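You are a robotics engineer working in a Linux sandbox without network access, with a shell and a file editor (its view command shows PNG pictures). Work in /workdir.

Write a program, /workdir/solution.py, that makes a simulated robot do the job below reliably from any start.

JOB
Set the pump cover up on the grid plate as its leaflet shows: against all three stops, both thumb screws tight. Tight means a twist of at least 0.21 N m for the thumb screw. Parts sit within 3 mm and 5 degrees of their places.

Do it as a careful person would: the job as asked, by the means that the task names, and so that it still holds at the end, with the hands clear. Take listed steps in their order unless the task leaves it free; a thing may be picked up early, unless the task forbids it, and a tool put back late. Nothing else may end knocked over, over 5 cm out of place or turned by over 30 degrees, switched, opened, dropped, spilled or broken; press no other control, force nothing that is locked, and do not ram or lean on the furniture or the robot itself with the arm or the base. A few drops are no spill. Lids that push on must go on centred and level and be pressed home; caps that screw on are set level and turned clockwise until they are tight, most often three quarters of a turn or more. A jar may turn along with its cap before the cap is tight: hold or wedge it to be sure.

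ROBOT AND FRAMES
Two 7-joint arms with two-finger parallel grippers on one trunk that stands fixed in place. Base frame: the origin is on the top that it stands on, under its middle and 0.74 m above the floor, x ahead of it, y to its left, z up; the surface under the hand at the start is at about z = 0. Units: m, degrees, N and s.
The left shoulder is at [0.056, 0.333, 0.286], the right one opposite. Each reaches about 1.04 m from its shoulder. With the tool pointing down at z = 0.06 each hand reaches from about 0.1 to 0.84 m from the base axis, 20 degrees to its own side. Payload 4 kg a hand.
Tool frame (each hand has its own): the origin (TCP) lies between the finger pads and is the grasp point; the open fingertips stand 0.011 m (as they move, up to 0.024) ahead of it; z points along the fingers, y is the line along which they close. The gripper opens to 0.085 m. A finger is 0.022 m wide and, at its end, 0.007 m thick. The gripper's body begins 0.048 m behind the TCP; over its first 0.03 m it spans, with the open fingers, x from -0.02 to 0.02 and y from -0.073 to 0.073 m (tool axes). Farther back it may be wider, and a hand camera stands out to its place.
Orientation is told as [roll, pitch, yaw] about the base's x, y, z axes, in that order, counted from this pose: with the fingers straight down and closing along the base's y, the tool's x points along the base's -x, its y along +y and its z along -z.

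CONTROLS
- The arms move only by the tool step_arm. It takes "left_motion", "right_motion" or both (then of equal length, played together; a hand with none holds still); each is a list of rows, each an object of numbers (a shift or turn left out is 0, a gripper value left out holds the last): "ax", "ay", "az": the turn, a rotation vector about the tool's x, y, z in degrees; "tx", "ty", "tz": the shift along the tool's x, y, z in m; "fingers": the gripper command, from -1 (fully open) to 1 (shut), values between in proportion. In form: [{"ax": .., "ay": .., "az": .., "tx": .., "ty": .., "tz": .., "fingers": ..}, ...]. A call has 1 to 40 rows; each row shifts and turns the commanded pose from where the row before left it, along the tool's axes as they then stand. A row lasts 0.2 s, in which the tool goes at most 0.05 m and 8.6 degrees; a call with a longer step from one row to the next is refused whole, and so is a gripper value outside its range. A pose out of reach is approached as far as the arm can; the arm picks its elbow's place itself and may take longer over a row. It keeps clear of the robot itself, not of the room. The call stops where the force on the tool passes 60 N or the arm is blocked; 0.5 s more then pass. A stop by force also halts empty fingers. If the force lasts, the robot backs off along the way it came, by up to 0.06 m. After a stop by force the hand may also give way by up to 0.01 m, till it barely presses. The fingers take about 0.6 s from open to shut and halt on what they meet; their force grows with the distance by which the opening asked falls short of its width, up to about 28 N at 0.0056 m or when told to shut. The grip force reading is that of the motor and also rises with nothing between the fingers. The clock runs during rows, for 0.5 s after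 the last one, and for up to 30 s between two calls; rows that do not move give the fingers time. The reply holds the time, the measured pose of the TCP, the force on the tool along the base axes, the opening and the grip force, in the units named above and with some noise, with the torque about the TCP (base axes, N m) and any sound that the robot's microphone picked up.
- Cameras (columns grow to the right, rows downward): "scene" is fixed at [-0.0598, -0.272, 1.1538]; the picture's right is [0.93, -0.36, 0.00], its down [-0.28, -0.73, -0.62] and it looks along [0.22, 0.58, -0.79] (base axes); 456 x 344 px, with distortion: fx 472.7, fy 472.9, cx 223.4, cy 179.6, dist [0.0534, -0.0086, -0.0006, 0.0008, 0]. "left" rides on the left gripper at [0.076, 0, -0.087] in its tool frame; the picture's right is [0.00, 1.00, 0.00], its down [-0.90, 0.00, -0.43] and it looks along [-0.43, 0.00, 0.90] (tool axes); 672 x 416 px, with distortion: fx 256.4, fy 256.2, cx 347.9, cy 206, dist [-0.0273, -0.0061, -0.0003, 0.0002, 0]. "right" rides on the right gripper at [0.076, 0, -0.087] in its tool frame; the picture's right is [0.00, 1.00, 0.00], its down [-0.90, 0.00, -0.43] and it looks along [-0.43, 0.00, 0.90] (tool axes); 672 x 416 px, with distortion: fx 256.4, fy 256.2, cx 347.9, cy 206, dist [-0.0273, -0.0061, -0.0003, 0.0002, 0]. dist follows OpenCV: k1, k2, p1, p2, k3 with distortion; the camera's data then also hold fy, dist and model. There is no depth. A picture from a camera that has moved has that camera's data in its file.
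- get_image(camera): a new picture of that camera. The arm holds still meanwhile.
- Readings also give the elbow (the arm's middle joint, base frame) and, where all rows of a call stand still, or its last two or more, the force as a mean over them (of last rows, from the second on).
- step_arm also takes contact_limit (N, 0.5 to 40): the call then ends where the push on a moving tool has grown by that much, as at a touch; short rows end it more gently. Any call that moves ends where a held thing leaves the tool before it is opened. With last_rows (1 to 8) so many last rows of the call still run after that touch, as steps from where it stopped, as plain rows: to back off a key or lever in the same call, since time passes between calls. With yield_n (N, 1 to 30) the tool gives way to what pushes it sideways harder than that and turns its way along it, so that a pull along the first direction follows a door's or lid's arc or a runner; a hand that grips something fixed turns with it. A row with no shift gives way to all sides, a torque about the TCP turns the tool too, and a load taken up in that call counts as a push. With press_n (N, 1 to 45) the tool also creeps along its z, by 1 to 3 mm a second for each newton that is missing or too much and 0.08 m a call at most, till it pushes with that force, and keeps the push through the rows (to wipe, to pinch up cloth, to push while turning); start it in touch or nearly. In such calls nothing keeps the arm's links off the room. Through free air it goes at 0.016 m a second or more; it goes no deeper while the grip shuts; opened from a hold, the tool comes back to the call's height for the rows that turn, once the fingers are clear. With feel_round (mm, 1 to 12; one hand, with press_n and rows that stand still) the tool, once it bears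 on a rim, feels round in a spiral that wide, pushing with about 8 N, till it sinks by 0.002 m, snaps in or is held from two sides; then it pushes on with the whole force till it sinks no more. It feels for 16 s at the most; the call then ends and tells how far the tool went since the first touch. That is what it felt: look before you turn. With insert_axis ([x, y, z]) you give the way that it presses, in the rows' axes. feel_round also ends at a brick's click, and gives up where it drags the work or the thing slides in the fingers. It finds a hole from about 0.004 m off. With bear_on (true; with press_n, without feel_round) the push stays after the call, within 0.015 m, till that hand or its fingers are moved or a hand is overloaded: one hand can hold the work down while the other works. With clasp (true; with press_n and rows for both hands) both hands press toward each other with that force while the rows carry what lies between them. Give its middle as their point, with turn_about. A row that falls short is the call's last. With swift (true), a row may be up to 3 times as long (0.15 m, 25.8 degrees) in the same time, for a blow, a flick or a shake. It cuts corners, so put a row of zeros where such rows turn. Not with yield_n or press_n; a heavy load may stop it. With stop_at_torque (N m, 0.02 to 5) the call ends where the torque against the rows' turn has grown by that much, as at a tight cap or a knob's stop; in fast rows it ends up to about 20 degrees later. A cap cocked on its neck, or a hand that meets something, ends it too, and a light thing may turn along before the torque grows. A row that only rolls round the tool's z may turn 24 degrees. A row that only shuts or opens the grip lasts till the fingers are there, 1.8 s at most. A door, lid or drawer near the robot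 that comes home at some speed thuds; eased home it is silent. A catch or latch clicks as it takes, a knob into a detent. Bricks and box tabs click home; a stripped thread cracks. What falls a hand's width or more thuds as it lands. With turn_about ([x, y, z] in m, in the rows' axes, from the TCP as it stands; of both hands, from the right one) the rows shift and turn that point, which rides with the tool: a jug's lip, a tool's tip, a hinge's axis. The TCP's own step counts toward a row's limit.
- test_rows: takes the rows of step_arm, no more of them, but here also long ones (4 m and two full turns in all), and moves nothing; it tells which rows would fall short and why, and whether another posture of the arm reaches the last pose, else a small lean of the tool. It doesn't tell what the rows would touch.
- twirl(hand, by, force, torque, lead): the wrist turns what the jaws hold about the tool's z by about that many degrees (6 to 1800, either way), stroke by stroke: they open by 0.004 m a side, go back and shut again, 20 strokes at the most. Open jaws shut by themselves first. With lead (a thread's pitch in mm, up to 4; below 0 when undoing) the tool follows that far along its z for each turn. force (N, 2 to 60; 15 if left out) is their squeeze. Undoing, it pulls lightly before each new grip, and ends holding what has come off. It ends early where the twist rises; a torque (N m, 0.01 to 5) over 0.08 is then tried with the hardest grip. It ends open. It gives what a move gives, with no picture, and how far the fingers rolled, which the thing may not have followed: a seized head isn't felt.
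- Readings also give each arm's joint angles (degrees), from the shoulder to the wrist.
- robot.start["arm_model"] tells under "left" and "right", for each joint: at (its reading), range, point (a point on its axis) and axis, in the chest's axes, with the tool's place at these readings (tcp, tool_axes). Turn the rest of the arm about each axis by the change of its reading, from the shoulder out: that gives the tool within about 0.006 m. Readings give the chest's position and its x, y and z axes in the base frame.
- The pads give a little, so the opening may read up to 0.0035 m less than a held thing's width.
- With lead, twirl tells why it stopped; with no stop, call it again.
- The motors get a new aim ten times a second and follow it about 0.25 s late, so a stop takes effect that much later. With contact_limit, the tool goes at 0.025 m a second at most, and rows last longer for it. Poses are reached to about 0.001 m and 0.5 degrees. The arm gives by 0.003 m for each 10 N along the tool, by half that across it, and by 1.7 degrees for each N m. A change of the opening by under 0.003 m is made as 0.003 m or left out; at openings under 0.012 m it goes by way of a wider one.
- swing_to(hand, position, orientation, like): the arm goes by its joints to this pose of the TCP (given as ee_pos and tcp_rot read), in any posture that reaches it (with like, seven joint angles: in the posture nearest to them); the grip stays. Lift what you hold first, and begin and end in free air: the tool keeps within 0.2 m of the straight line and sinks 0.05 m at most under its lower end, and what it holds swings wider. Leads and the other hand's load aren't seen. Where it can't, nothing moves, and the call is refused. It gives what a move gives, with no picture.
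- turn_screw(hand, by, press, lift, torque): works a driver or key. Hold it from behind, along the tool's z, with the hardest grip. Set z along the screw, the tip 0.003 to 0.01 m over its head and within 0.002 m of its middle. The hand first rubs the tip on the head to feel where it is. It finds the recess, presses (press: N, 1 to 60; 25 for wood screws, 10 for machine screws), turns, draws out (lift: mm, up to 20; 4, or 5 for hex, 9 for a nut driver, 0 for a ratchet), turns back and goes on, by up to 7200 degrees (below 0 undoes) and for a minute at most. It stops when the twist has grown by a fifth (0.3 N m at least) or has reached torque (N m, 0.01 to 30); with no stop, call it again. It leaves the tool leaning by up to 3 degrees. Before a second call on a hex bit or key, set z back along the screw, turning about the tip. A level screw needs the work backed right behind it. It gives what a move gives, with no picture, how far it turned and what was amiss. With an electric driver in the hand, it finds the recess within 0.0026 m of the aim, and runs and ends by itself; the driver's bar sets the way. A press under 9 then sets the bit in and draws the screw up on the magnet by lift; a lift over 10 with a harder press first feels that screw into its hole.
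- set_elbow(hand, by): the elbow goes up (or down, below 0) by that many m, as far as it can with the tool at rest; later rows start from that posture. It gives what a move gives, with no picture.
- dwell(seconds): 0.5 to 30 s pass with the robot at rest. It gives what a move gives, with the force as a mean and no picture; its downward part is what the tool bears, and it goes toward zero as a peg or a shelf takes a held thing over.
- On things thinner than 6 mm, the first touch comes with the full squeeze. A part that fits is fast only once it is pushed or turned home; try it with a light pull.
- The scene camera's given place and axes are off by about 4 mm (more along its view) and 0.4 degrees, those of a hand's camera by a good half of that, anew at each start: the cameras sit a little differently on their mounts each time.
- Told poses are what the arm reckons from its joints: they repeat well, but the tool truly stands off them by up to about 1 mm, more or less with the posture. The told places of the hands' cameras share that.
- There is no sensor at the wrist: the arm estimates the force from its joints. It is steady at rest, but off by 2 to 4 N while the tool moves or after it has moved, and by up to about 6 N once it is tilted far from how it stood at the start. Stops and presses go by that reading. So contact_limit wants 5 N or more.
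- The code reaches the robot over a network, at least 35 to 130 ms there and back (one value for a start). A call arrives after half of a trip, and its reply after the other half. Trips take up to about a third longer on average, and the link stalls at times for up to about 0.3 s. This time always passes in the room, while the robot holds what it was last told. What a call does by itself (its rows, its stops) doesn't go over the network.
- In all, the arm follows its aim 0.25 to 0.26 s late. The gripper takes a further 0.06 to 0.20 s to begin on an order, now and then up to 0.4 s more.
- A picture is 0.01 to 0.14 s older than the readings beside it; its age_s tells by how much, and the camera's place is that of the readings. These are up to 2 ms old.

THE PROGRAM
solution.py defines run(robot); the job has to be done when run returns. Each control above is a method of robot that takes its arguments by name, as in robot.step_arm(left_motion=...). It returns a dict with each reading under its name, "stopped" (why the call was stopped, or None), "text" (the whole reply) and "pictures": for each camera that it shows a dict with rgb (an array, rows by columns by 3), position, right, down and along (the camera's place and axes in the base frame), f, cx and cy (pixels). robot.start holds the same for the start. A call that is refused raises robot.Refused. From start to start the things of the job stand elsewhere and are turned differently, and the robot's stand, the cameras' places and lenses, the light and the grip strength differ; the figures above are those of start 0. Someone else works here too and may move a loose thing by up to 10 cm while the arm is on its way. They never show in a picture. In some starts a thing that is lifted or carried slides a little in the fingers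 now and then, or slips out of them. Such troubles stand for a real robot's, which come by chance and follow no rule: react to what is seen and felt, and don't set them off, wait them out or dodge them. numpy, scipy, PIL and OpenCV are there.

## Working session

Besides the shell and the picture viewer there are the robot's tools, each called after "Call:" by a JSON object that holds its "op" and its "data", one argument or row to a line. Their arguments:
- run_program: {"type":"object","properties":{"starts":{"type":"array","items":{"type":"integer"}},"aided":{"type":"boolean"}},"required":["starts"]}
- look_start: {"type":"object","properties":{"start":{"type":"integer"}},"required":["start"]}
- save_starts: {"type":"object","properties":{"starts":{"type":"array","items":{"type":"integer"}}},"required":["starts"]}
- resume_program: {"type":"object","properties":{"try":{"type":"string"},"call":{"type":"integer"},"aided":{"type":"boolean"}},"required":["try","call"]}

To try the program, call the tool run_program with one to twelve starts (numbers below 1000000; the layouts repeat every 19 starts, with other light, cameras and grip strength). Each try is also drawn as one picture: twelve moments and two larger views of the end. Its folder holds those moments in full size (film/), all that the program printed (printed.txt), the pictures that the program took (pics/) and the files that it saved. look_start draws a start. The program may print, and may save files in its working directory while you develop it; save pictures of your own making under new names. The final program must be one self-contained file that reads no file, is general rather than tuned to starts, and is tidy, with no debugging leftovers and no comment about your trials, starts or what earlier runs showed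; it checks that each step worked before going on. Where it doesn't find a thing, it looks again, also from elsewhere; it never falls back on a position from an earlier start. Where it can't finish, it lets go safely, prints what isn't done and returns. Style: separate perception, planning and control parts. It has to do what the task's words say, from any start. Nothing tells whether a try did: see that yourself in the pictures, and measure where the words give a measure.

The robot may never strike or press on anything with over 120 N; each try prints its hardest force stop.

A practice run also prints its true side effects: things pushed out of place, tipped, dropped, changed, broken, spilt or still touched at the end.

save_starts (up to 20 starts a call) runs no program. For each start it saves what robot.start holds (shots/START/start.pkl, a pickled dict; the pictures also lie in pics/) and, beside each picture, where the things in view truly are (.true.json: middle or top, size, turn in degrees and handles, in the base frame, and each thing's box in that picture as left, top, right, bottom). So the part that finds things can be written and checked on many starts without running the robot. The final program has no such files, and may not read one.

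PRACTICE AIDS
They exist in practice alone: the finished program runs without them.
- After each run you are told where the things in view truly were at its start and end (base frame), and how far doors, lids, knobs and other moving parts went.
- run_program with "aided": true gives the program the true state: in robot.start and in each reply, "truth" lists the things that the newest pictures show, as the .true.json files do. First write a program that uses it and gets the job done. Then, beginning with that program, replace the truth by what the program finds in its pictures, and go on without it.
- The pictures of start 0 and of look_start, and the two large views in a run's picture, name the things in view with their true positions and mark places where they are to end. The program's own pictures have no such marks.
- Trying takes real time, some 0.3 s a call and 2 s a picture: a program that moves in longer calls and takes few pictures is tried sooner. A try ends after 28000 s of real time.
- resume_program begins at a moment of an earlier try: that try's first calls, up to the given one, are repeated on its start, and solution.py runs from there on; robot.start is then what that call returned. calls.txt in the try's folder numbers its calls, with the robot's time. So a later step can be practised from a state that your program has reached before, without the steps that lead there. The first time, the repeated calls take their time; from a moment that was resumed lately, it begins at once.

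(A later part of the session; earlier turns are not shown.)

View /workdir/v/a.png

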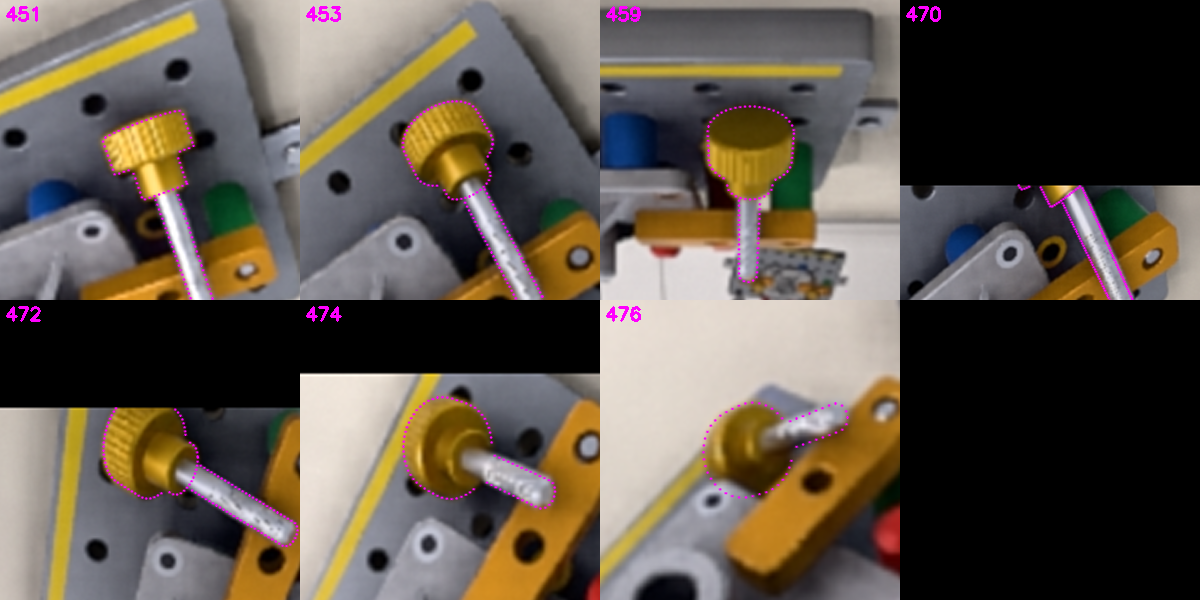

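```bash
cd /workdir && wc -l src/*.py && cat build.sh && ls runs | tail -20
```

```text
   115 src/00_head.py
   198 src/10_kit.py
   288 src/20_view.py
   386 src/22_parts.py
    62 src/24_clutter.py
   144 src/26_bench.py
   175 src/30_arm.py
   156 src/32_room.py
   136 src/34_views.py
   135 src/36_holds.py
   252 src/38_moves.py
   218 src/40_arm.py
   129 src/50_look.py
   146 src/52_hand.py
   153 src/54_job.py
  2693 total
#!/bin/bash
cd /workdir
cat src/*.py "$@" > solution.py
002_start1
003_start1
004_start1
005_start1
006_start1
007_start1
008_start13
008_start14
008_start6
009_start3
010_start3
011_start1
011_start3
012_start1
012_start2
012_start3
012_start6
```

```bash
cd /workdir && cat src/54_job.py src/52_hand.py
```

```text
# ======================================================================================
# The job
# ======================================================================================

class Job:
    """Works through the leaflet, always at the first step that is not done."""
    MOST_STEPS, MOST_TRIES = 120, 14

    def __init__(self, rig):
        self.rig = rig
        self.lookout = Lookout(rig)
        self.bench = self.lookout.bench
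        self.setbacks, self.tries = [], Counter()
        self.transfer = None
        self.tight = set()
        self.clamped = self.finished = False

    def planner(self, arms=None):
        spaces = {arm: self.rig.work_space(arm) for arm in arms or self.lookout.plates}
        return Planner(self.bench, spaces, self.setbacks)

    def attempt(self, task):
        self.tries[task] += 1
        if self.tries[task] > self.MOST_TRIES:
            raise Failure(f"no way was found to {task}")

    def sighted(self, move):
        """The move as it is best made once its part has been seen from near by, or None if things
        are not as they were thought to be."""
        rig, arm, part, stance = self.rig, move.arm, move.part, move.pick
        rig.call_on(arm)
        hover = rig.hover_posture(arm, stance.stand_off, stance.posture)
        views = self.lookout.close_views(arm, part.middle, 1 if tilt_of(part.pose) < 10 else 2,
                                         [(stance.stand_off * CAMERA_IN_TOOL).p], hover)
        if not self.bench.review(views):
            arm.open_to(stance.opening)
            rig.come_down_to(arm, stance.stand_off, stance.posture)
            if self.lookout.confirm(part, views + [arm.picture()]):
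                return self.planner([arm]).transfer(part, [move.goal])
        self.lookout.search(arm, part.middle)
        return None

    def free_hand(self):
        transfer, self.transfer = self.transfer, None
        if transfer and transfer.arm.load:
            transfer.put_back()

    def make(self, move):
        """Makes a move; after a setback, frees the hand and finds out how things stand."""
        arm = move.arm
        try:
            final = self.sighted(move)
            if final:
                self.transfer = Transfer(self.lookout, final)
                self.transfer.carry_out()
                self.transfer = None
            else:
                self.setbacks.append((arm, move.pick.tool))
        except Setback as setback:
            print(f"Setback: {setback}.")
            self.setbacks += [(arm, move.pick.tool), (arm, move.place.tool)]
            if self.transfer:
                self.bench.forget(move.part)
                with suppress(Setback):
                    self.free_hand()
                self.lookout.find_again(arm)

    def fill(self, seat):
        self.attempt(f"bring the {seat} into place")
        move = self.planner().towards(seat)
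        if move:
            self.make(move)
        else:
            self.tries[f"bring the {seat} into place"] += 3
            self.lookout.survey()

    def turn(self, seat, degrees):
        """Turns a thumb screw that far, or until it is tight."""
        grip = self.bench.plate.inverse()(self.bench.part_in(seat).pose.p)[2] + SCREW_GRIP_HEIGHT
        stance = self.planner().upright_over(self.bench.plate(seat.pose(grip * UP)), np.radians(range(0, 360, 30)))
        self.tight.discard(seat)
        if work_screw(self.lookout, *stance, degrees):
            self.tight.add(seat)

    def inspect(self):
        self.lookout.inspect(min(self.lookout.plates, key=lambda arm: arm.pose.p[2]))

    def clamp(self):
        """Looks the set-up over, and takes the next step towards a cover that is clamped against its stops."""
        bench = self.bench
        self.attempt("clamp the cover")
        self.inspect()
        if not all(map(bench.part_in, LEAFLET[:LEAFLET.index(SCREW_SEATS[-1]) + 1])):
            return
        self.tight = {seat for seat in self.tight if bench.screwed_down(seat)}
        leeway = 0.0004 if self.tight else 0.0001
        if self.tries["reseat"] < 3 and not against_stops(bench.plate.inverse() * bench.part_in(COVER_SEAT).pose, leeway):
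            self.tries["reseat"] += 1
            for seat in filter(bench.screwed_down, SCREW_SEATS):
                self.turn(seat, -360)
            self.fill(COVER_SEAT)
        elif self.tight == set(SCREW_SEATS):
            self.clamped = True
        else:
            for seat in [*SCREW_SEATS, SCREW_SEATS[0]]:
                self.turn(seat, 1800)

    def advance(self):
        gap = self.bench.first_gap()
        if gap and (self.clamped or gap.kind is not TOWER):
            self.fill(gap)
        elif not self.clamped:
            self.clamp()
        else:
            self.attempt("check the set-up")
            self.inspect()
            self.finished = not self.bench.first_gap()

    def work(self):
        self.lookout.survey()
        for _ in range(self.MOST_STEPS):
            try:
                self.advance()
            except Setback as setback:
                print(f"Setback: {setback}.")
            if self.finished:
                return
        raise Failure("it took too many steps")

    def undone(self):
        return ([f"the {seat} is not in place" for seat in LEAFLET if not self.bench.part_in(seat)]
                + [f"the {seat} is not tight" for seat in SCREW_SEATS if seat not in self.tight])


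def run(robot):
    rig, job = Rig(robot), None
    try:
        job = Job(rig)
        job.work()
        print("The pump cover is set up.")
    except Failure as failure:
        print(f"Not finished: {failure}.")
        for line in job.undone() if job else ["nothing has been put in place"]:
            print(f"Not done: {line}.")
    finally:
        with suppress(Setback):
            if job:
                job.free_hand()
        for arm in rig.arms:
            with suppress(Setback):
                rig.park(arm)


# ======================================================================================
# Control: handling the parts
# ======================================================================================

HOVER = {STRAP: 0.024, SCREW: 0.054, COVER: 0.032}
PEG_HOVER = 0.026
COVER_CLEAR, COVER_HOME = np.array([0.002, -0.002, 0.0]), np.array([-0.0012, 0.0009, 0.0])
SCREW_PITCH, SCREW_TORQUE = 1.25, 0.33
SCREW_GRIP_HEIGHT = 0.077


class Transfer:
    """Carries out one move, from the grip on its part to the look at where that has ended."""

    def __init__(self, lookout, move):
        self.lookout, self.rig, self.bench = lookout, lookout.rig, lookout.bench
        self.move, self.arm, self.part, self.kind = move, move.arm, move.part, move.part.kind
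        self.hover = HOVER.get(self.kind, PEG_HOVER)

    def carry_out(self):
        arm, stance = self.arm, self.move.pick
        arm.open_to(stance.opening)
        self.rig.come_down_to(arm, stance.stand_off, stance.posture)
        if self.move.goal.seat and self.part is self.bench.cover_on_rests():
            self.seat_cover(relocate_plate(arm.picture(), self.lookout.plates[arm]))
        else:
            self.grip(stance.part_pose, stance.opening)
            out = stance.part_pose.axis if tilt_of(stance.part_pose) < 15 else UP
            arm.glide(arm.aim.shifted(0.03 * out), pace=0.008)
            self.place()

    def holding(self):
        return -0.0065 < self.arm.opening - self.move.width < 0.003

    def let_go(self, opening):
        arm = self.arm
        arm.open_to(opening)
        arm.load = None
        arm.glide(arm.aim.shifted(-STAND_OFF * arm.aim.axis), pace=0.015)

    def look_at_load(self, downs=()):
        arm, view = self.arm, self.arm.picture()
        held = in_hand(self.kind, arm.load.pose, view, downs) if self.holding() else None
        if held is None:
            raise Setback(f"the {self.kind.name} is not in the fingers as it should be")
        arm.load = Part(self.kind, held)
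        return view

    def grip(self, part_pose, opening):
        """Goes in from the stand-off and takes hold."""
        arm, stance = self.arm, self.move.pick
        try:
            if arm.feel(part_pose * stance.part_pose.inverse() * stance.tool) > 0.003:
                raise Setback(f"the hand met something on its way to a {self.kind.name}")
            arm.open_to(0.0)
            arm.load = Part(self.kind, between_pads(self.kind, arm.pose.inverse() * part_pose))
            self.look_at_load()
        except Setback:
            self.let_go(opening)
            raise

    def tool_for(self, plate, offset):
        """The tool pose that brings the load to its goal, for this pose of the plate."""
        goal = plate * self.bench.plate.inverse() * self.move.place.part_pose
        return goal.shifted(plate.R @ offset) * self.arm.load.pose.inverse()

    def lower(self, tool, into_hole):
        """Sets the load down, feeling for the hole if it lands on the rim. Returns whether it got
        there, allowing for a slide between the pads."""
        arm = self.arm
        short = arm.feel(tool.shifted(-0.001 * UP), self.hover)
        for _ in range(2 * into_hole):
            if short > 0.0035:
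                arm.press(-UP, 10.0, feel_round=4)
                short = arm.feel(arm.aim.shifted((tool.p[2] - 0.001 - arm.aim.p[2]) * UP))
        return short < 0.007

    def place(self):
        arm, stance, seat = self.arm, self.move.place, self.move.goal.seat
        offset = COVER_CLEAR * (seat is COVER_SEAT)
        plate = self.lookout.plates[arm]
        downs = [-tool.R[2] for tool in (self.move.pick.tool, stance.tool)]
        downs = downs[:1 + (angle_between(*downs) > 0.3)]
        for _ in range(3):
            self.rig.come_down_to(arm, self.tool_for(plate, offset).shifted((self.hover + 0.008) * UP), stance.posture)
            plate = relocate_plate(self.look_at_load(downs), self.lookout.plates[arm])
            tool = self.tool_for(plate, offset)
            if angle_between(tool.axis, stance.tool.axis) > np.radians(20):
                break
            arm.glide(tool.shifted((self.hover - 0.004) * UP))
            if self.lower(tool, into_hole=seat not in (None, COVER_SEAT)):
                return self.seat_cover(plate) if seat is COVER_SEAT else self.release(plate)
            arm.glide(arm.aim.shifted((tool.p[2] + self.hover - arm.aim.p[2]) * UP), pace=0.008)
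        raise Setback(f"a {self.kind.name} did not go into its place")

    def release(self, plate):
        """Lets go, and looks where the part has ended."""
        arm, part = self.arm, self.part
        pose = self.bench.plate * plate.inverse() * arm.pose * arm.load.pose
        part.pose = pose.shifted((self.move.place.part_pose.p[2] - pose.p[2]) * UP)
        self.let_go(self.move.place.opening)
        pose = self.lookout.set_down_pose(arm, part)
        if pose is None:
            raise Setback(f"a {self.kind.name} did not stay where it was put")
        part.pose = pose

    def seat_cover(self, plate):
        """Slides the cover over its rests until it bears on all three stops."""
        arm = self.arm
        for _ in range(4):
            if arm.load is None:
                self.grip(plate * self.bench.plate.inverse() * self.part.pose, self.move.place.opening)
            arm.settle(self.tool_for(plate, COVER_HOME))
            self.release(plate)
            if against_stops(self.bench.plate.inverse() * self.part.pose):
                return
        raise Setback("the cover does not stay against its stops")

    def put_back(self):
        """Sets whatever is still in the fingers down where it came from, or else where the hand is."""
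        arm, stance = self.arm, self.move.pick
        with suppress(Setback):
            if arm.opening > 0.004:
                self.rig.come_down_to(arm, stance.tool.shifted((self.hover + 0.015) * UP), stance.posture)
        with suppress(Setback):
            if arm.opening > 0.004:
                arm.feel(arm.aim.shifted((stance.tool.p[2] - 0.003 - arm.aim.p[2]) * UP), self.hover)
        self.let_go(stance.opening)


def work_screw(lookout, arm, tool, posture, degrees):
    """Turns a thumb screw with the hand straight over it. Returns whether it came tight."""
    rig = lookout.rig
    rig.call_on(arm)
    arm.open_to(0.04)
    rig.come_down_to(arm, tool.shifted(0.05 * UP), posture)
    tool = relocate_plate(arm.picture(), lookout.plates[arm]) * lookout.bench.plate.inverse() * tool
    stopped = None
    if arm.feel(tool) < 0.003:
        stopped = arm.twirl(by=degrees, force=15, torque=SCREW_TORQUE * (1 if degrees > 0 else 2),
                            lead=float(np.copysign(SCREW_PITCH, degrees)))
    arm.open_to(0.04)
    arm.glide(arm.aim.shifted(0.07 * UP), pace=0.015)
    return "torque asked for" in (stopped or "")
```

```bash
cd /workdir && cat src/00_head.py src/10_kit.py src/22_parts.py
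```

```text
"""Sets the pump cover up on the grid plate, as its leaflet shows."""
import copy
import itertools
from collections import Counter
from contextlib import suppress
from dataclasses import dataclass, replace
from functools import cached_property, lru_cache

import cv2
import numpy as np
from scipy import ndimage
from scipy.optimize import least_squares
from scipy.spatial import ConvexHull
from scipy.spatial.transform import Rotation

# ======================================================================================
# Geometry
# ======================================================================================

UP = np.array([0.0, 0.0, 1.0])
TOOL_DOWN = np.diag([-1.0, 1.0, -1.0])


def unit(v):
    v = np.asarray(v, float)
    return v / np.maximum(np.linalg.norm(v, axis=-1, keepdims=True), 1e-12)


def rotation(vector):
    return Rotation.from_rotvec(vector).as_matrix()


def rotation_vector(matrix):
    return Rotation.from_matrix(matrix).as_rotvec()


def euler_angles(R):
    """Roll, pitch and yaw in degrees."""
    return np.degrees([np.arctan2(R[2, 1], R[2, 2]), -np.arcsin(R[2, 0].clip(-1, 1)), np.arctan2(R[1, 0], R[0, 0])]).tolist()


def turn_about(axis, angle):
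    """Rotations about the coordinate axis with that index, for an array of angles."""
    angle = np.asarray(angle, float)
    i, j = (axis + 1) % 3, (axis + 2) % 3
    matrix = np.zeros(angle.shape + (3, 3))
    matrix[..., axis, axis] = 1.0
    matrix[..., i, i] = matrix[..., j, j] = np.cos(angle)
    matrix[..., j, i] = np.sin(angle)
    matrix[..., i, j] = -np.sin(angle)
    return matrix


def wrap(angle, period=2 * np.pi):
    return (angle + period / 2) % period - period / 2


def angle_between(a, b):
    return float(np.arccos(np.clip(unit(a) @ unit(b), -1.0, 1.0)))


def ramp(x, low, high):
    """0 at low and beyond it, 1 at high and beyond it."""
    return np.clip((x - low) / (high - low), 0, 1)


def box_skin(low, high, spacing):
    """Points on the faces of a box."""
    ticks = [np.linspace(a, b, int(np.ceil((b - a) / spacing)) + 1) for a, b in zip(low, high)]
    points = np.stack(np.meshgrid(*ticks), -1).reshape(-1, 3)
    return points[(np.isclose(points, low) | np.isclose(points, high)).any(1)]


@dataclass(frozen=True, eq=False)
class Pose:
    """A place and an orientation; `a * b` chains poses and `a(points)` carries points."""
    p: np.ndarray
    R: np.ndarray

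    def __mul__(self, other):
        return Pose(self.p + self.R @ other.p, self.R @ other.R)

    def __call__(self, points):
        return np.asarray(points, float) @ self.R.T + self.p

    def inverse(self):
        return Pose(-self.R.T @ self.p, self.R.T)

    def shifted(self, by):
        return Pose(self.p + by, self.R)

    def nudged(self, twist):
        """Shifted by the first three numbers, and turned about its place by the last three."""
        return Pose(self.p + twist[:3], rotation(twist[3:6]) @ self.R)

    @property
    def axis(self):
        return self.R[:, 2]

    @property
    def yaw(self):
        return float(np.arctan2(self.R[1, 0], self.R[0, 0]))


def level_pose(x, y, z, yaw=0.0):
    return Pose(np.array([x, y, z], float), turn_about(2, yaw))


ORIGIN = level_pose(0, 0, 0)


def tool_turn(yaw, lean=0.0):
    """The tool pointing down; a lean above zero tips it about its y with the camera up."""
    return turn_about(2, yaw) @ TOOL_DOWN @ turn_about(1, lean)


# ======================================================================================
# The kit and its leaflet. Lengths are in metres, but shapes are given in millimetres.
# The plate's frame lies at its middle hole, on its top, with x to the right and y away from
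# the yellow stripe. A round part's frame lies at its lower tip, with z along it.
# ======================================================================================

MM = 0.001
PITCH = 0.030
PLATE_TOP = 0.016
GRID = [(u, v) for u in range(-3, 4) for v in range(-2, 3)]
INSERTS = [(-2, 0), (2, 0)]
HOLE_RADIUS = 0.004
PEG_LENGTH = 0.013


def hole_point(hole):
    return np.array([hole[0] * PITCH, hole[1] * PITCH, 0.0])


GRID_POINTS = np.array([hole_point(hole) for hole in GRID])


def lathe(*rings, at=(0, 0), sides=32):
    """The corners of a convex solid made of rings, each given as (height, radius)."""
    turn = np.arange(sides) * 2 * np.pi / sides
    return MM * np.concatenate([
        np.column_stack([at[0] + r * np.cos(turn), at[1] + r * np.sin(turn), np.full(sides, z)])
        for z, r in rings])


def slab(xs, ys, zs, rounding):
    """The corners of a block whose upright edges are rounded."""
    return np.concatenate([
        lathe((zs[0], rounding), (zs[1], rounding), at=(x, y), sides=12)
        for x in (xs[0] + rounding, xs[1] - rounding) for y in (ys[0] + rounding, ys[1] - rounding)])


@dataclass(frozen=True, eq=False)
class Kind:
    """One sort of part: its convex pieces in its own paint and in bare metal, and its holes."""
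    name: str
    paint: str
    painted: list
    bare: list = ()
    holes: list = ()        # (x, y, z, radius) of each mouth
    flat: bool = False      # lies on its face; all others are round
    lying: float = 90.0     # its tilt when it lies on the bench
    facets: int = 0         # turns about z that look the same; 0 for any

    @property
    def pieces(self):
        return [*self.painted, *self.bare]

    @cached_property
    def corners(self):
        return np.concatenate(self.pieces)

    @cached_property
    def middle(self):
        """The middle of its painted bulk."""
        hulls = [ConvexHull(piece) for piece in self.painted]
        return np.average([(h.min_bound + h.max_bound) / 2 for h in hulls], 0, [h.volume for h in hulls])

    @cached_property
    def planes(self):
        """For each piece, the planes of its faces."""
        return [np.unique(ConvexHull(piece).equations.round(6), axis=0) for piece in self.pieces]

    @cached_property
    def skin(self):
        """Points spread closely over its surface."""
        points = []
        for piece, planes in zip(self.pieces, self.planes):
            inner = piece.mean(0)
            rays = box_skin(piece.min(0), piece.max(0), 0.0014) - inner
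            reach = rays @ planes[:, :3].T / -(planes[:, 3] + planes[:, :3] @ inner)
            points.append(inner + rays / reach.max(1, keepdims=True))
        return np.concatenate(points)

    def some_skin(self, count):
        return self.skin[np.random.default_rng(0).permutation(len(self.skin))[:count]]


PEG = lathe((0, 3.1), (0.7, 3.7), (13, 3.7))
REST = Kind("rest", "blue", [lathe((13, 9.8), (32, 9.8), (33, 8.8))], [PEG])
STOP = Kind("stop", "red", [lathe((13, 7.9), (48.2, 7.9), (51, 5.1))], [PEG])
POST = Kind("heel post", "green", [lathe((13, 8.9), (40.3, 8.9), (41, 8.2))],
            [PEG, lathe((41, 3.7), (50.5, 3.7), (52, 2.4))])
TOWER = Kind("tower", "black", [lathe((13, 7.9), (17, 7.9)), lathe((17, 4.9), (55, 4.9)),
                                lathe((54.5, 8), (59.5, 15), (75, 15), (81, 8), sides=6)],
             [PEG], lying=84.0, facets=6)
SCREW = Kind("thumb screw", "gold", [lathe((46, 7.9), (57, 7.9)), lathe((57, 14), (68.2, 14), (69, 13.4))],
             [lathe((0, 2.8), (1, 3.6), (46, 3.8))], lying=80.0)
STRAP = Kind("strap", "orange", [slab((-31.8, 39.9), (-10, 10), (0, 11.8), 2)],
             holes=[(0, 0, 12, 4.5), (30, 0, 12, 4)], flat=True, facets=1)
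COVER = Kind("cover", "grey", [slab((-51, 51), (-41.6, 51.4), (0, 8.5), 7.5), lathe((8, 17), (34, 16.5)),
                               lathe((8, 9), (17, 9), at=(25.8, -28))],
             holes=[(0, 0, 33.6, 9.2), (25.8, -28, 17, 5)]
             + [(x, y, 8.5, 2.8) for x in (-43, 43) for y in (-33.75, 43.3)], flat=True, facets=1)
PLATE = Kind("plate", "grey", [slab((-110, 110), (-80, 80), (-16, 0), 4),
                               slab((-135, 135), (-12, 12), (-16, -8), 1)], flat=True, facets=1)
HOLDERS = [Kind("holder", "grey", [slab((-48, 48), (-85, 85), (0, top), 5)], flat=True, facets=2,
                holes=[(x, y, top, 4) for x in (-28, 28) for y in (-62, 0, 62)]) for top in (20, 24)]
COUNTS = {REST: 3, STOP: 3, POST: 2, COVER: 1, STRAP: 2, SCREW: 2, TOWER: 2}


@dataclass(eq=False)
class Part:
    kind: Kind
    pose: Pose

    @property
    def middle(self):
        return self.pose(self.kind.middle)

    @property
    def pieces(self):
        return [self.pose(piece) for piece in self.kind.pieces]

    def gaps(self, points):
        """About how far points lie from each piece; below zero, how deep in it."""
        local = self.pose.inverse()(points)
        return np.array([(local @ planes[:, :3].T + planes[:, 3]).max(-1) for planes in self.kind.planes])

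    def covers(self, points, gap):
        """Which points lie within about that gap of the part."""
        return self.gaps(points).min(0) < gap

    def lies_under(self, other, gap):
        """Whether the other part is in the way of lifting this one."""
        points = other.pose(other.kind.some_skin(300))
        points = points[np.linalg.norm((points - self.middle)[:, :2], axis=1) < 0.08]
        return bool(self.covers(points - np.arange(0.005, 0.09, 0.005)[:, None, None] * UP, gap).any())


@dataclass(frozen=True, eq=False)
class Seat:
    """Where a part belongs, in the plate's frame."""
    kind: Kind
    hole: tuple
    height: float = -PEG_LENGTH
    yaw: float = 0.0
    play: float = 0.003

    def __str__(self):
        return f"{self.kind.name} at hole {self.hole}"

    @property
    def pose(self):
        return level_pose(*hole_point(self.hole)[:2], self.height, self.yaw)


REST_TOP, POST_SHOULDER, SCREW_TRAVEL = 0.020, 0.028, 0.006
LEAFLET = ([Seat(REST, hole) for hole in ((-1, 1), (-1, -1), (1, 0))]
           + [Seat(STOP, hole) for hole in ((-2, 1), (-1, 2), (1, 2))]
           + [Seat(POST, hole) for hole in ((-3, 0), (3, 0))]
           + [Seat(COVER, (0, 0), REST_TOP)]
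           + [Seat(STRAP, hole, POST_SHOULDER, yaw, 0.002) for hole, yaw in zip(INSERTS, (np.pi, 0.0))]
           + [Seat(SCREW, hole, 0.0) for hole in INSERTS]
           + [Seat(TOWER, hole) for hole in ((-3, 2), (3, 2))])
COVER_SEAT, = (seat for seat in LEAFLET if seat.kind is COVER)
SCREW_SEATS = [seat for seat in LEAFLET if seat.kind is SCREW]
# Where each stop meets the cover: the point on the cover, the way to the stop, and the gap
# that is left there between a cover and a stop that both stand exactly over their holes.
STOP_CONTACTS = [((-.0515, .03, 0), (-1, 0, 0), .0005), ((-.03, .0518, 0), (0, 1, 0), .0002),
                 ((.03, .0518, 0), (0, 1, 0), .0002)]
SPARE_HOLES = [(-3, -2), (3, -2), (-2, -2), (2, -2), (0, -2)]

# The work place, in the plate's frame: two walls, and a row of leaflets that lean back.
LEFT_WALL, BACK_WALL, FRONT_EDGE, TAPE = -0.38, 0.42, -0.39, 0.32
LEAFLET_FOOT, LEAFLET_LEFT, LEAFLET_TOP, LEAFLET_SLOPE = 0.222, -0.23, 0.27, np.radians(57.0)


def room_heights(plate, points):
    """How high the walls and the leaflets stand over points of the bench."""
    u, v, _ = np.moveaxis(plate.inverse()(points), -1, 0)
    leaflet = np.clip((v - LEAFLET_FOOT) * np.tan(LEAFLET_SLOPE), 0, LEAFLET_TOP) * (u > LEAFLET_LEFT)
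    return np.where((u < LEFT_WALL) | (v > BACK_WALL), np.inf, leaflet)


def wall_gaps(plate, points):
    """How far points are from the walls and the leaflets."""
    u, v, _ = np.moveaxis(plate.inverse()(points), -1, 0)
    z = points[..., 2]
    face = (LEAFLET_FOOT - v) * np.sin(LEAFLET_SLOPE) + z * np.cos(LEAFLET_SLOPE)
    beside = np.hypot(np.maximum(LEAFLET_LEFT - u, 0), np.maximum(face, 0))
    leaflet = np.maximum(np.where(beside > 0, beside, face), z - LEAFLET_TOP)
    return np.minimum(leaflet, np.minimum(u - LEFT_WALL, BACK_WALL - v))


def behind_leaflet(plate, points, places):
    """Which points are hidden by the leaflets from these places: their sight passes under the slope."""
    start, end = plate.inverse()(points), plate.inverse()(places)
    share = (LEAFLET_LEFT + 0.015 - start[..., :1]) / np.maximum(end[..., :1] - start[..., :1], 1e-6)
    _, v, z = np.moveaxis(start + np.clip(share, 0, 1) * (end - start), -1, 0)
    return (share[..., 0] < 1) & (z + PLATE_TOP < (v - LEAFLET_FOOT - 0.005) * np.tan(LEAFLET_SLOPE))


# ======================================================================================
# Perception: fitting a part's shape to pictures
# ======================================================================================

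@dataclass
class Outline:
    """Points on the edges that a part shows in a view, with the normals that lead off it."""
    points: np.ndarray
    pixels: np.ndarray
    normals: np.ndarray
    bare: np.ndarray
    shown: float


def trace(corners, pixels, spacing):
    """Evenly spaced points round a convex figure: their places, pixels and outward normals."""
    order = cv2.convexHull(pixels.astype(np.float32), returnPoints=False)[:, 0]
    corners, pixels = corners[order], pixels[order]
    steps = np.roll(pixels, -1, 0) - pixels
    lengths = np.maximum(np.linalg.norm(steps, axis=1), 1e-6)
    normals = steps[:, ::-1] * [1, -1] / lengths[:, None]
    ends = np.cumsum(lengths)
    at = np.arange(0, ends[-1], max(spacing, ends[-1] / 150))
    i = np.searchsorted(ends, at)
    share = (1 - (ends[i] - at) / lengths[i])[:, None]
    points = corners[i] + share * (np.roll(corners, -1, 0) - corners)[i]
    return points, pixels[i] + share * steps[i], normals[i], (normals, (normals * pixels).sum(1))


def outline(kind, pose, view, with_bare=False, spacing=2.0):
    figures = [trace(pose(piece), view.pixels(pose(piece)), spacing)
               for piece in (kind.pieces if with_bare else kind.painted)]
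    rows = []
    for i, (points, pixels, normals, _) in enumerate(figures):
        bare, keep = i >= len(kind.painted), np.ones(len(points), bool)
        for j, (*_, (sides, limits)) in enumerate(figures):
            if j != i and (bare or j < len(kind.painted)):
                keep &= (pixels @ sides.T - limits).max(1) > 1.0
        rows.append((points[keep], pixels[keep], normals[keep], np.full(keep.sum(), bare)))
    if unit(view.pose.p - pose.p) @ pose.axis > 0.45:
        for x, y, z, radius in kind.holes:
            rim = pose(lathe((z, radius), at=(x, y), sides=24))
            points, pixels, normals, _ = trace(rim, view.pixels(rim), spacing / 2)
            rows.append((points, pixels, -normals, np.zeros(len(points), bool)))
    points, pixels, normals, bare = (np.concatenate(column) for column in zip(*rows))
    keep = sample(view.free, pixels) > 0
    return Outline(points[keep], pixels[keep], normals[keep], bare[keep], keep.mean() if len(keep) else 0.0)


def find_edges(view, paint, line, reach):
    """How far along each normal the part's edge is seen, in pixels, and how plainly."""
    ticks = np.arange(-reach - 2, reach + 2.1, 0.5)
    probes = line.pixels[:, None] + ticks[:, None] * line.normals[:, None]
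    painted = sample(view.paints[paint], probes) / 255.0
    colours = sample(view.rgb, probes).astype(np.float32)
< truncated lines 370-407 >
...             rows.append((np.hstack([pull, np.cross(line.points - pivot, pull)]), offsets, weight))
        if not rows:
            break
        J, offsets, weight = (np.concatenate(column) for column in zip(*rows))
        step = np.zeros(6)
        for width in (reach, reach / 2, reach / 3):
            trust = weight / (1 + ((offsets - J @ step) / width) ** 2) ** 2
            step = np.linalg.solve((J.T * trust) @ J + prior, (J.T * trust) @ offsets - prior @ moved)
        moved += step
        turned = rotation(step[3:]) @ pose.R
        pose = Pose(pivot + step[:3] - turned @ kind.middle, turned)
    return pose


def support(kind, pose, view, reach=1.0, bare=False):
    """The share of the painted or bare outline that a view bears out, or None if little shows."""
    line = outline(kind, pose, view, with_bare=bare)
    if line.shown < 0.4 or (line.bare == bare).sum() < 4:
        return None
    offsets, strength = find_edges(view, kind.paint, line, reach)
    return float((ramp(strength, 0.2, 0.6) * (np.abs(offsets) < reach + 0.5))[line.bare == bare].mean())


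def likeness(kind, pose, view):
    """The area over which a view's paints suit the part, less that where they don't: in square
    metres, and as a share of the part's painted area."""
    height = pose.inverse()(view.pose.p)[2]
    shapes = [(piece, 1) for piece in kind.painted] + [(piece, 2) for piece in kind.bare]
    shapes.sort(key=lambda shape: -abs(shape[0][:, 2].mean() - height))
    shapes += [(lathe((z, r), at=(x, y), sides=12), 3) for x, y, z, r in kind.holes]
    figures = [view.pixels(pose(piece)) for piece, _ in shapes]
    spread = np.concatenate(figures)
    low, high = (np.clip(edge, 0, view.lens.shape[::-1]).astype(int) for edge in (spread.min(0), spread.max(0) + 2))
    if (high <= low).any():
        return 0.0, 0.0
    window = np.s_[low[1]:high[1], low[0]:high[0]]
    canvas = np.zeros_like(view.free[window])
    for figure, (_, value) in zip(figures, shapes):
        cv2.fillConvexPoly(canvas, cv2.convexHull(((figure - low) * 8).astype(np.int32)), value, shift=3)
    canvas *= view.free[window]
    paint, bench = view.paints[kind.paint][window] / 255, view.paints["bench"][window] / 255
    core = cv2.erode((canvas == 1).astype(np.uint8), np.ones((3, 3), np.uint8), borderValue=0) > 0
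    area = ((2 * paint - 1)[core].sum() + (0.4 - 1.4 * paint - 0.8 * bench)[canvas == 2].sum()
            + 2 * (1 - 2 * paint)[canvas == 3].sum())
    return area / view.scale(pose(kind.middle)) ** 2, min(area / (core.sum() + 5), 1.2)


def most_of(values):
    """The mean of the better two thirds, which allows for some views being blocked."""
    values = sorted(value for value in values if value is not None)
    return float(np.mean(values[len(values) // 3:])) if values else 0.0


def agreement(kind, pose, views, **options):
    return most_of(support(kind, pose, view, **options) for view in views)


def filling(kind, pose, views):
    return most_of(likeness(kind, pose, view)[1] for view in views)


def around(point, span=0.03):
    return point + [(span, 0, 0), (-span, 0, 0), (0, span, 0), (0, -span, 0), (0, 0, 0.03)]


def best_views(views, point, count):
    """Views that show a point from near by and from different sides."""
    worth = {view: view.sees(around(point)).mean() ** 3 * ramp(unit(view.pose.p - point)[2], 0.2, 0.5)
             / np.linalg.norm(view.pose.p - point) for view in views if view.sees(point)}
    chosen = []
    while worth and len(chosen) < count:
        chosen.append(max(worth, key=worth.get))
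        del worth[chosen[-1]]
        for view in worth:
            worth[view] *= 0.4 + 0.6 * ramp(angle_between(view.pose.p - point, chosen[-1].pose.p - point), 0, 0.6)
    return chosen


def centred(kind, point, R):
    return Pose(point - R @ kind.middle, R)


def tilt_of(pose):
    return float(np.degrees(angle_between(pose.axis, UP)))


def resting_tilts(kind):
    """The tilts at which a part rests on a level face, each with how far a fit may be off it."""
    if kind.flat:
        return [(0.0, 7)]
    return [(0.0, 6), (kind.lying, 4)] + [(180.0, 6)] * (kind is not POST)


def oddness(kind, pose):
    """How unlikely it is for a part to be at rest in this pose."""
    tilt, lowest = tilt_of(pose), pose(kind.corners)[:, 2].min()
    if tilt < 12 and not kind.flat:
        astray = max(-lowest, lowest - 0.024, 0)
    else:
        astray = min(abs(lowest - level) + 0.002 * (level > 0) for level in (0, PLATE_TOP, .02, .024, .036, .044))
    leaning = all(abs(tilt - resting) > 0.5 for resting, _ in resting_tilts(kind))
    return 0.12 * leaning + max(astray - 0.0015, 0) / 0.025


def merit(kind, pose, views):
    """How well a pose explains the views."""
    worth = 0.6 * agreement(kind, pose, views) + 0.4 * filling(kind, pose, views) - oddness(kind, pose)
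    if kind.bare and tilt_of(pose) > 45:
        worth += (0.6 if kind is SCREW else 0.2) * (agreement(kind, pose, views, bare=True) - 0.6)
    return worth


def level_across(pose):
    return unit(np.cross(UP, pose.axis) + [1e-9, 0, 0])


def tilted(kind, pose, tilt):
    return centred(kind, pose(kind.middle), rotation(level_across(pose) * np.radians(tilt - tilt_of(pose))) @ pose.R)


def fit_resting(kind, pose, views, tilt, reaches):
    """The best pose at a given tilt."""
    across = level_across(pose)
    frame = np.column_stack([across, np.cross(UP, across), UP])
    turns = [1e-4, 0.3 if kind is TOWER and 45 < tilt < 135 else 1e-4, 0.4]
    return fit(kind, tilted(kind, pose, tilt), views, reaches, [.01, .01, .01, *turns], frame)


def refine(kind, pose, views, reaches=FINE):
    """The best pose near a rough one; it is level where the part seems to rest on something level."""
    if kind is TOWER:
        pose = max((fit(kind, Pose(pose.p, pose.R @ turn_about(2, spin)), views, reaches)
                    for spin in np.radians([0, 20, 40])), key=lambda spun: agreement(kind, spun, views))
    starts = [pose]
    if kind is SCREW and 45 < tilt_of(pose) < 135:
        starts += [tilted(kind, pose, tilt_of(pose) + change) for change in (-18, -9, 9, 18)]
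    free = max((fit(kind, start, views, reaches) for start in starts), key=lambda p: merit(kind, p, views))
    tilt, leeway = min(resting_tilts(kind), key=lambda pair: abs(pair[0] - tilt_of(free)))
    level = fit_resting(kind, free, views, tilt, FINE)
    if abs(tilt_of(free) - tilt) < leeway / 2:
        return level
    return max(level, free, key=lambda candidate: merit(kind, candidate, views))


def right_way_round(kind, pose, views):
    """Of a part whose paint looks alike from both ends, the pose that the rest of it bears out."""
    if kind not in (REST, STOP, POST, STRAP):
        return pose
    swapped = centred(kind, pose(kind.middle), pose.R @ turn_about(2 if kind.flat else 1, np.pi))
    return max(pose, refine(kind, swapped, views), key=lambda candidate: merit(kind, candidate, views))


# ======================================================================================
# Perception: finding the parts
# ======================================================================================

BENCH_LOW, BENCH_HIGH = np.array([LEFT_WALL, FRONT_EDGE, -PLATE_TOP]), np.array([TAPE + 0.1, BACK_WALL, 0.08])
SURE = 0.5


class Votes:
    """For the cells of a box over the bench, which share of the views show each paint there."""
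    CELL = 0.004

    def __init__(self, views, plate, low=BENCH_LOW, high=BENCH_HIGH):
        low, high = np.maximum(low, BENCH_LOW), np.minimum(high, BENCH_HIGH)
        ticks = [np.arange(a + self.CELL / 2, b, self.CELL) for a, b in zip(low, high)]
        self.plate, self.cells = plate, plate(np.stack(np.meshgrid(*ticks, indexing="ij"), -1))
        flat = self.cells.reshape(-1, 3)
        counts = np.zeros((len(PAINTS), len(flat)), np.uint8)
        open_air = np.flatnonzero(room_heights(plate, flat) < flat[:, 2] + 0.025)
        for view in views:
            near = open_air[((flat[open_air] - view.pose.p) ** 2).sum(1) < 0.6 ** 2]
            near = near[~behind_leaflet(plate, flat[near], view.pose.p)]
            counts[sample(view.labels, view.pixels(flat[near]), cv2.INTER_NEAREST), near] += 1
        self.counts = counts.reshape((-1,) + self.cells.shape[:3])
        self.seen = self.counts[1:].sum(0, dtype=np.uint8)

    def share(self, paint):
        count = self.counts[PAINTS.index(paint)].astype(np.float32)
        return (count >= 2) * count / (self.seen + np.float32(0.5))

    def blobs(self, kind):
        """Places where a part of this kind may be, the likeliest first. The cover shows by its bore."""
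        solid = ramp(self.share("black" if kind is COVER else kind.paint), 0.3, 0.85)
        dense = ndimage.gaussian_filter(solid, 1.5, mode="constant")
        dense -= 1.5 * ndimage.uniform_filter(solid, (17, 17, 3))
        if kind is COVER:
            dense *= ramp(ndimage.uniform_filter(self.share("grey")[..., :2].mean(-1), 17), 0.2, 0.5)[..., None]
        span = 9 if kind is STRAP else 5
        for _ in range(24 if kind is TOWER else 8):
            peak = np.unravel_index(dense.argmax(), dense.shape)
            if dense[peak] < 0.05:
                return
            box = tuple(slice(max(i - span, 0), i + span + 1) for i in peak)
            yield np.average(self.cells[box].reshape(-1, 3), 0, solid[box].ravel() ** 2 + 1e-9)
            apart = np.linalg.norm((self.cells[box[:2]] - self.cells[peak])[..., :2], axis=-1)
            dense[box[:2]] *= apart > span * self.CELL


def guesses(kind, point):
    """Rough poses for a part whose paint was seen round a point."""
    if kind is COVER:
        base = 0.0 if point[2] < 0.045 else point[2] - 0.03
        return [level_pose(*point[:2], base, yaw) for yaw in np.radians(range(0, 360, 12))]
    if kind is STRAP:
        return [centred(kind, point, turn_about(2, yaw)) for yaw in np.radians(range(0, 180, 15))]
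    ends = 180 if kind in (REST, STOP, POST) else 360
    tilts = [kind.lying] + [45, 130] * (kind in (SCREW, TOWER))
    turns = [turn_about(2, yaw) @ turn_about(1, tilt) for yaw in np.radians(range(0, ends, 30)) for tilt in np.radians(tilts)]
    bulk = np.array([0, 0, 0.067]) if kind is TOWER else kind.middle
    return [Pose(point - R @ bulk, R) for R in [np.eye(3), *turns] + [turn_about(1, np.pi)] * (kind is not POST)]


def buried(kind, pose, blocks):
    """The share of a part that a pose would put inside the plate or a holder, other than in a hole."""
    if tilt_of(pose) < 15 and not kind.flat:
        return 0.0
    return sum(block.covers(pose(kind.some_skin(200)), -0.002).mean() for block in blocks)


def identify(kind, point, views, blocks, expected=()):
    """The best pose for a part of this kind near a point, and how well it explains the views."""
    def worth(pose):
        return merit(kind, pose, views) - 3 * buried(kind, pose, blocks)

    views = best_views(views, point, 4)
    if len(views) < 2:
        return None, 0.0
    rough = sorted((pose for pose in guesses(kind, point) if buried(kind, pose, blocks) < 0.15 or kind.flat),
                   key=lambda pose: -most_of(likeness(kind, pose, view)[0] for view in views))
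    if filling(kind, rough[0], views) < 0.05:
        return None, 0.0
    ranks = Counter()
    rough = [pose for pose in rough if (ranks.update([tilt := round(tilt_of(pose))]) or ranks[tilt] <= 3)]
    poses = [fit_resting(kind, pose, views, tilt_of(pose), COARSE) for pose in rough]
    poses = sorted((pose for pose in poses if agreement(kind, pose, views) > 0.35), key=worth)[-2:]
    poses = [right_way_round(kind, refine(kind, pose, views, COARSE[2:] + FINE[1:]), views)
             for pose in [*poses, *expected]]
    return max(((pose, worth(pose)) for pose in poses), key=lambda pair: pair[1], default=(None, 0.0))


def find_parts(kind, votes, views, blocks, known):
    """The parts of a kind that the views show, apart from known ones, each with its merit."""
    taken, found = [part for part in known if part.kind is kind], []
    for point in votes.blobs(kind):
        if not any(part.covers(point, 0.003) for part in taken):
            in_sight = [view for view in views if not behind_leaflet(votes.plate, point, view.pose.p)]
            pose, sureness = identify(kind, point, in_sight, blocks)
            if sureness > SURE and not any(part.covers(pose(kind.middle), 0.002) for part in taken):
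                taken.append(Part(kind, pose))
                found.append((sureness, taken[-1]))
    return found


def between_pads(kind, held):
    """A part's pose in the tool frame once the pads have centred it and laid it along themselves."""
    along = held.R[:, 0] if kind is STRAP else held.axis
    R = rotation(np.cross(along, unit(along * [1, 0, 1]))) @ held.R
    nearest = held.p - along * (held.p @ along) if kind is not COVER else held.p
    return Pose(nearest * [1, 0, 1] + R @ held.R.T @ (held.p - nearest), R)


def in_hand(kind, held, view, downs):
    """A held part's pose in the tool frame, or None if the view does not show it there. One view
    can't tell depth, so the part is only taken to have slid in one of the ways that were down while
    it was carried. A flat part, whose outline tells more, may also have swung between the pads."""
    def fitted(shift, swing, spread, frame=np.eye(3)):
        start = view.tool * Pose(shift, turn_about(1, swing)) * held
        pose = fit(kind, start, [view], COARSE[2:] + FINE, spread, view.tool.R @ frame)
        moved = np.linalg.norm(pose(kind.middle) - (view.tool * held)(kind.middle))
        return (support(kind, pose, view) or 0.0) + 0.5 * likeness(kind, pose, view)[1] - 10 * moved - 0.1 * bool(swing), pose

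    view = view if kind is TOWER else view.with_free(np.ones_like(view.free))
    across = np.array([0.0, 1.0, 0.0])
    fits = [] if len(downs) else [fitted(np.zeros(3), 0.0, HELD_FAST)]
    for down in (unit(down * [1, 0, 1]) for down in downs):
        frame = np.column_stack([np.cross(across, down), across, down])
        fits += [fitted(by * down, 0.0, SLIDING, frame) for by in np.arange(0, 0.015, 0.0035)]
        if kind.flat and max(worth for worth, _ in fits) < 1.0:
            fits += [fitted(by * down, swing, SWINGING, frame)
                     for by in (0, 0.005) for swing in np.radians([-30, -18, -6, 6, 18, 30])]
    worth, pose = max(fits, key=lambda pair: pair[0])
    return view.tool.inverse() * pose if worth > 0.3 else None


def still_there(kind, pose, views):
    """The pose of a part that is thought to be about here, or None if the views don't bear that out."""
    spins = np.radians([0, -20, 20] if kind is TOWER else [0])
    fits = [fit(kind, Pose(pose.p, pose.R @ turn_about(2, spin)), views, COARSE[1:] + FINE + FINE[1:], SET_DOWN)
            for spin in spins]
    pose = max(fits, key=lambda fitted: agreement(kind, fitted, views))
    return pose if filling(kind, pose, views) + agreement(kind, pose, views) > 0.8 else None
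```

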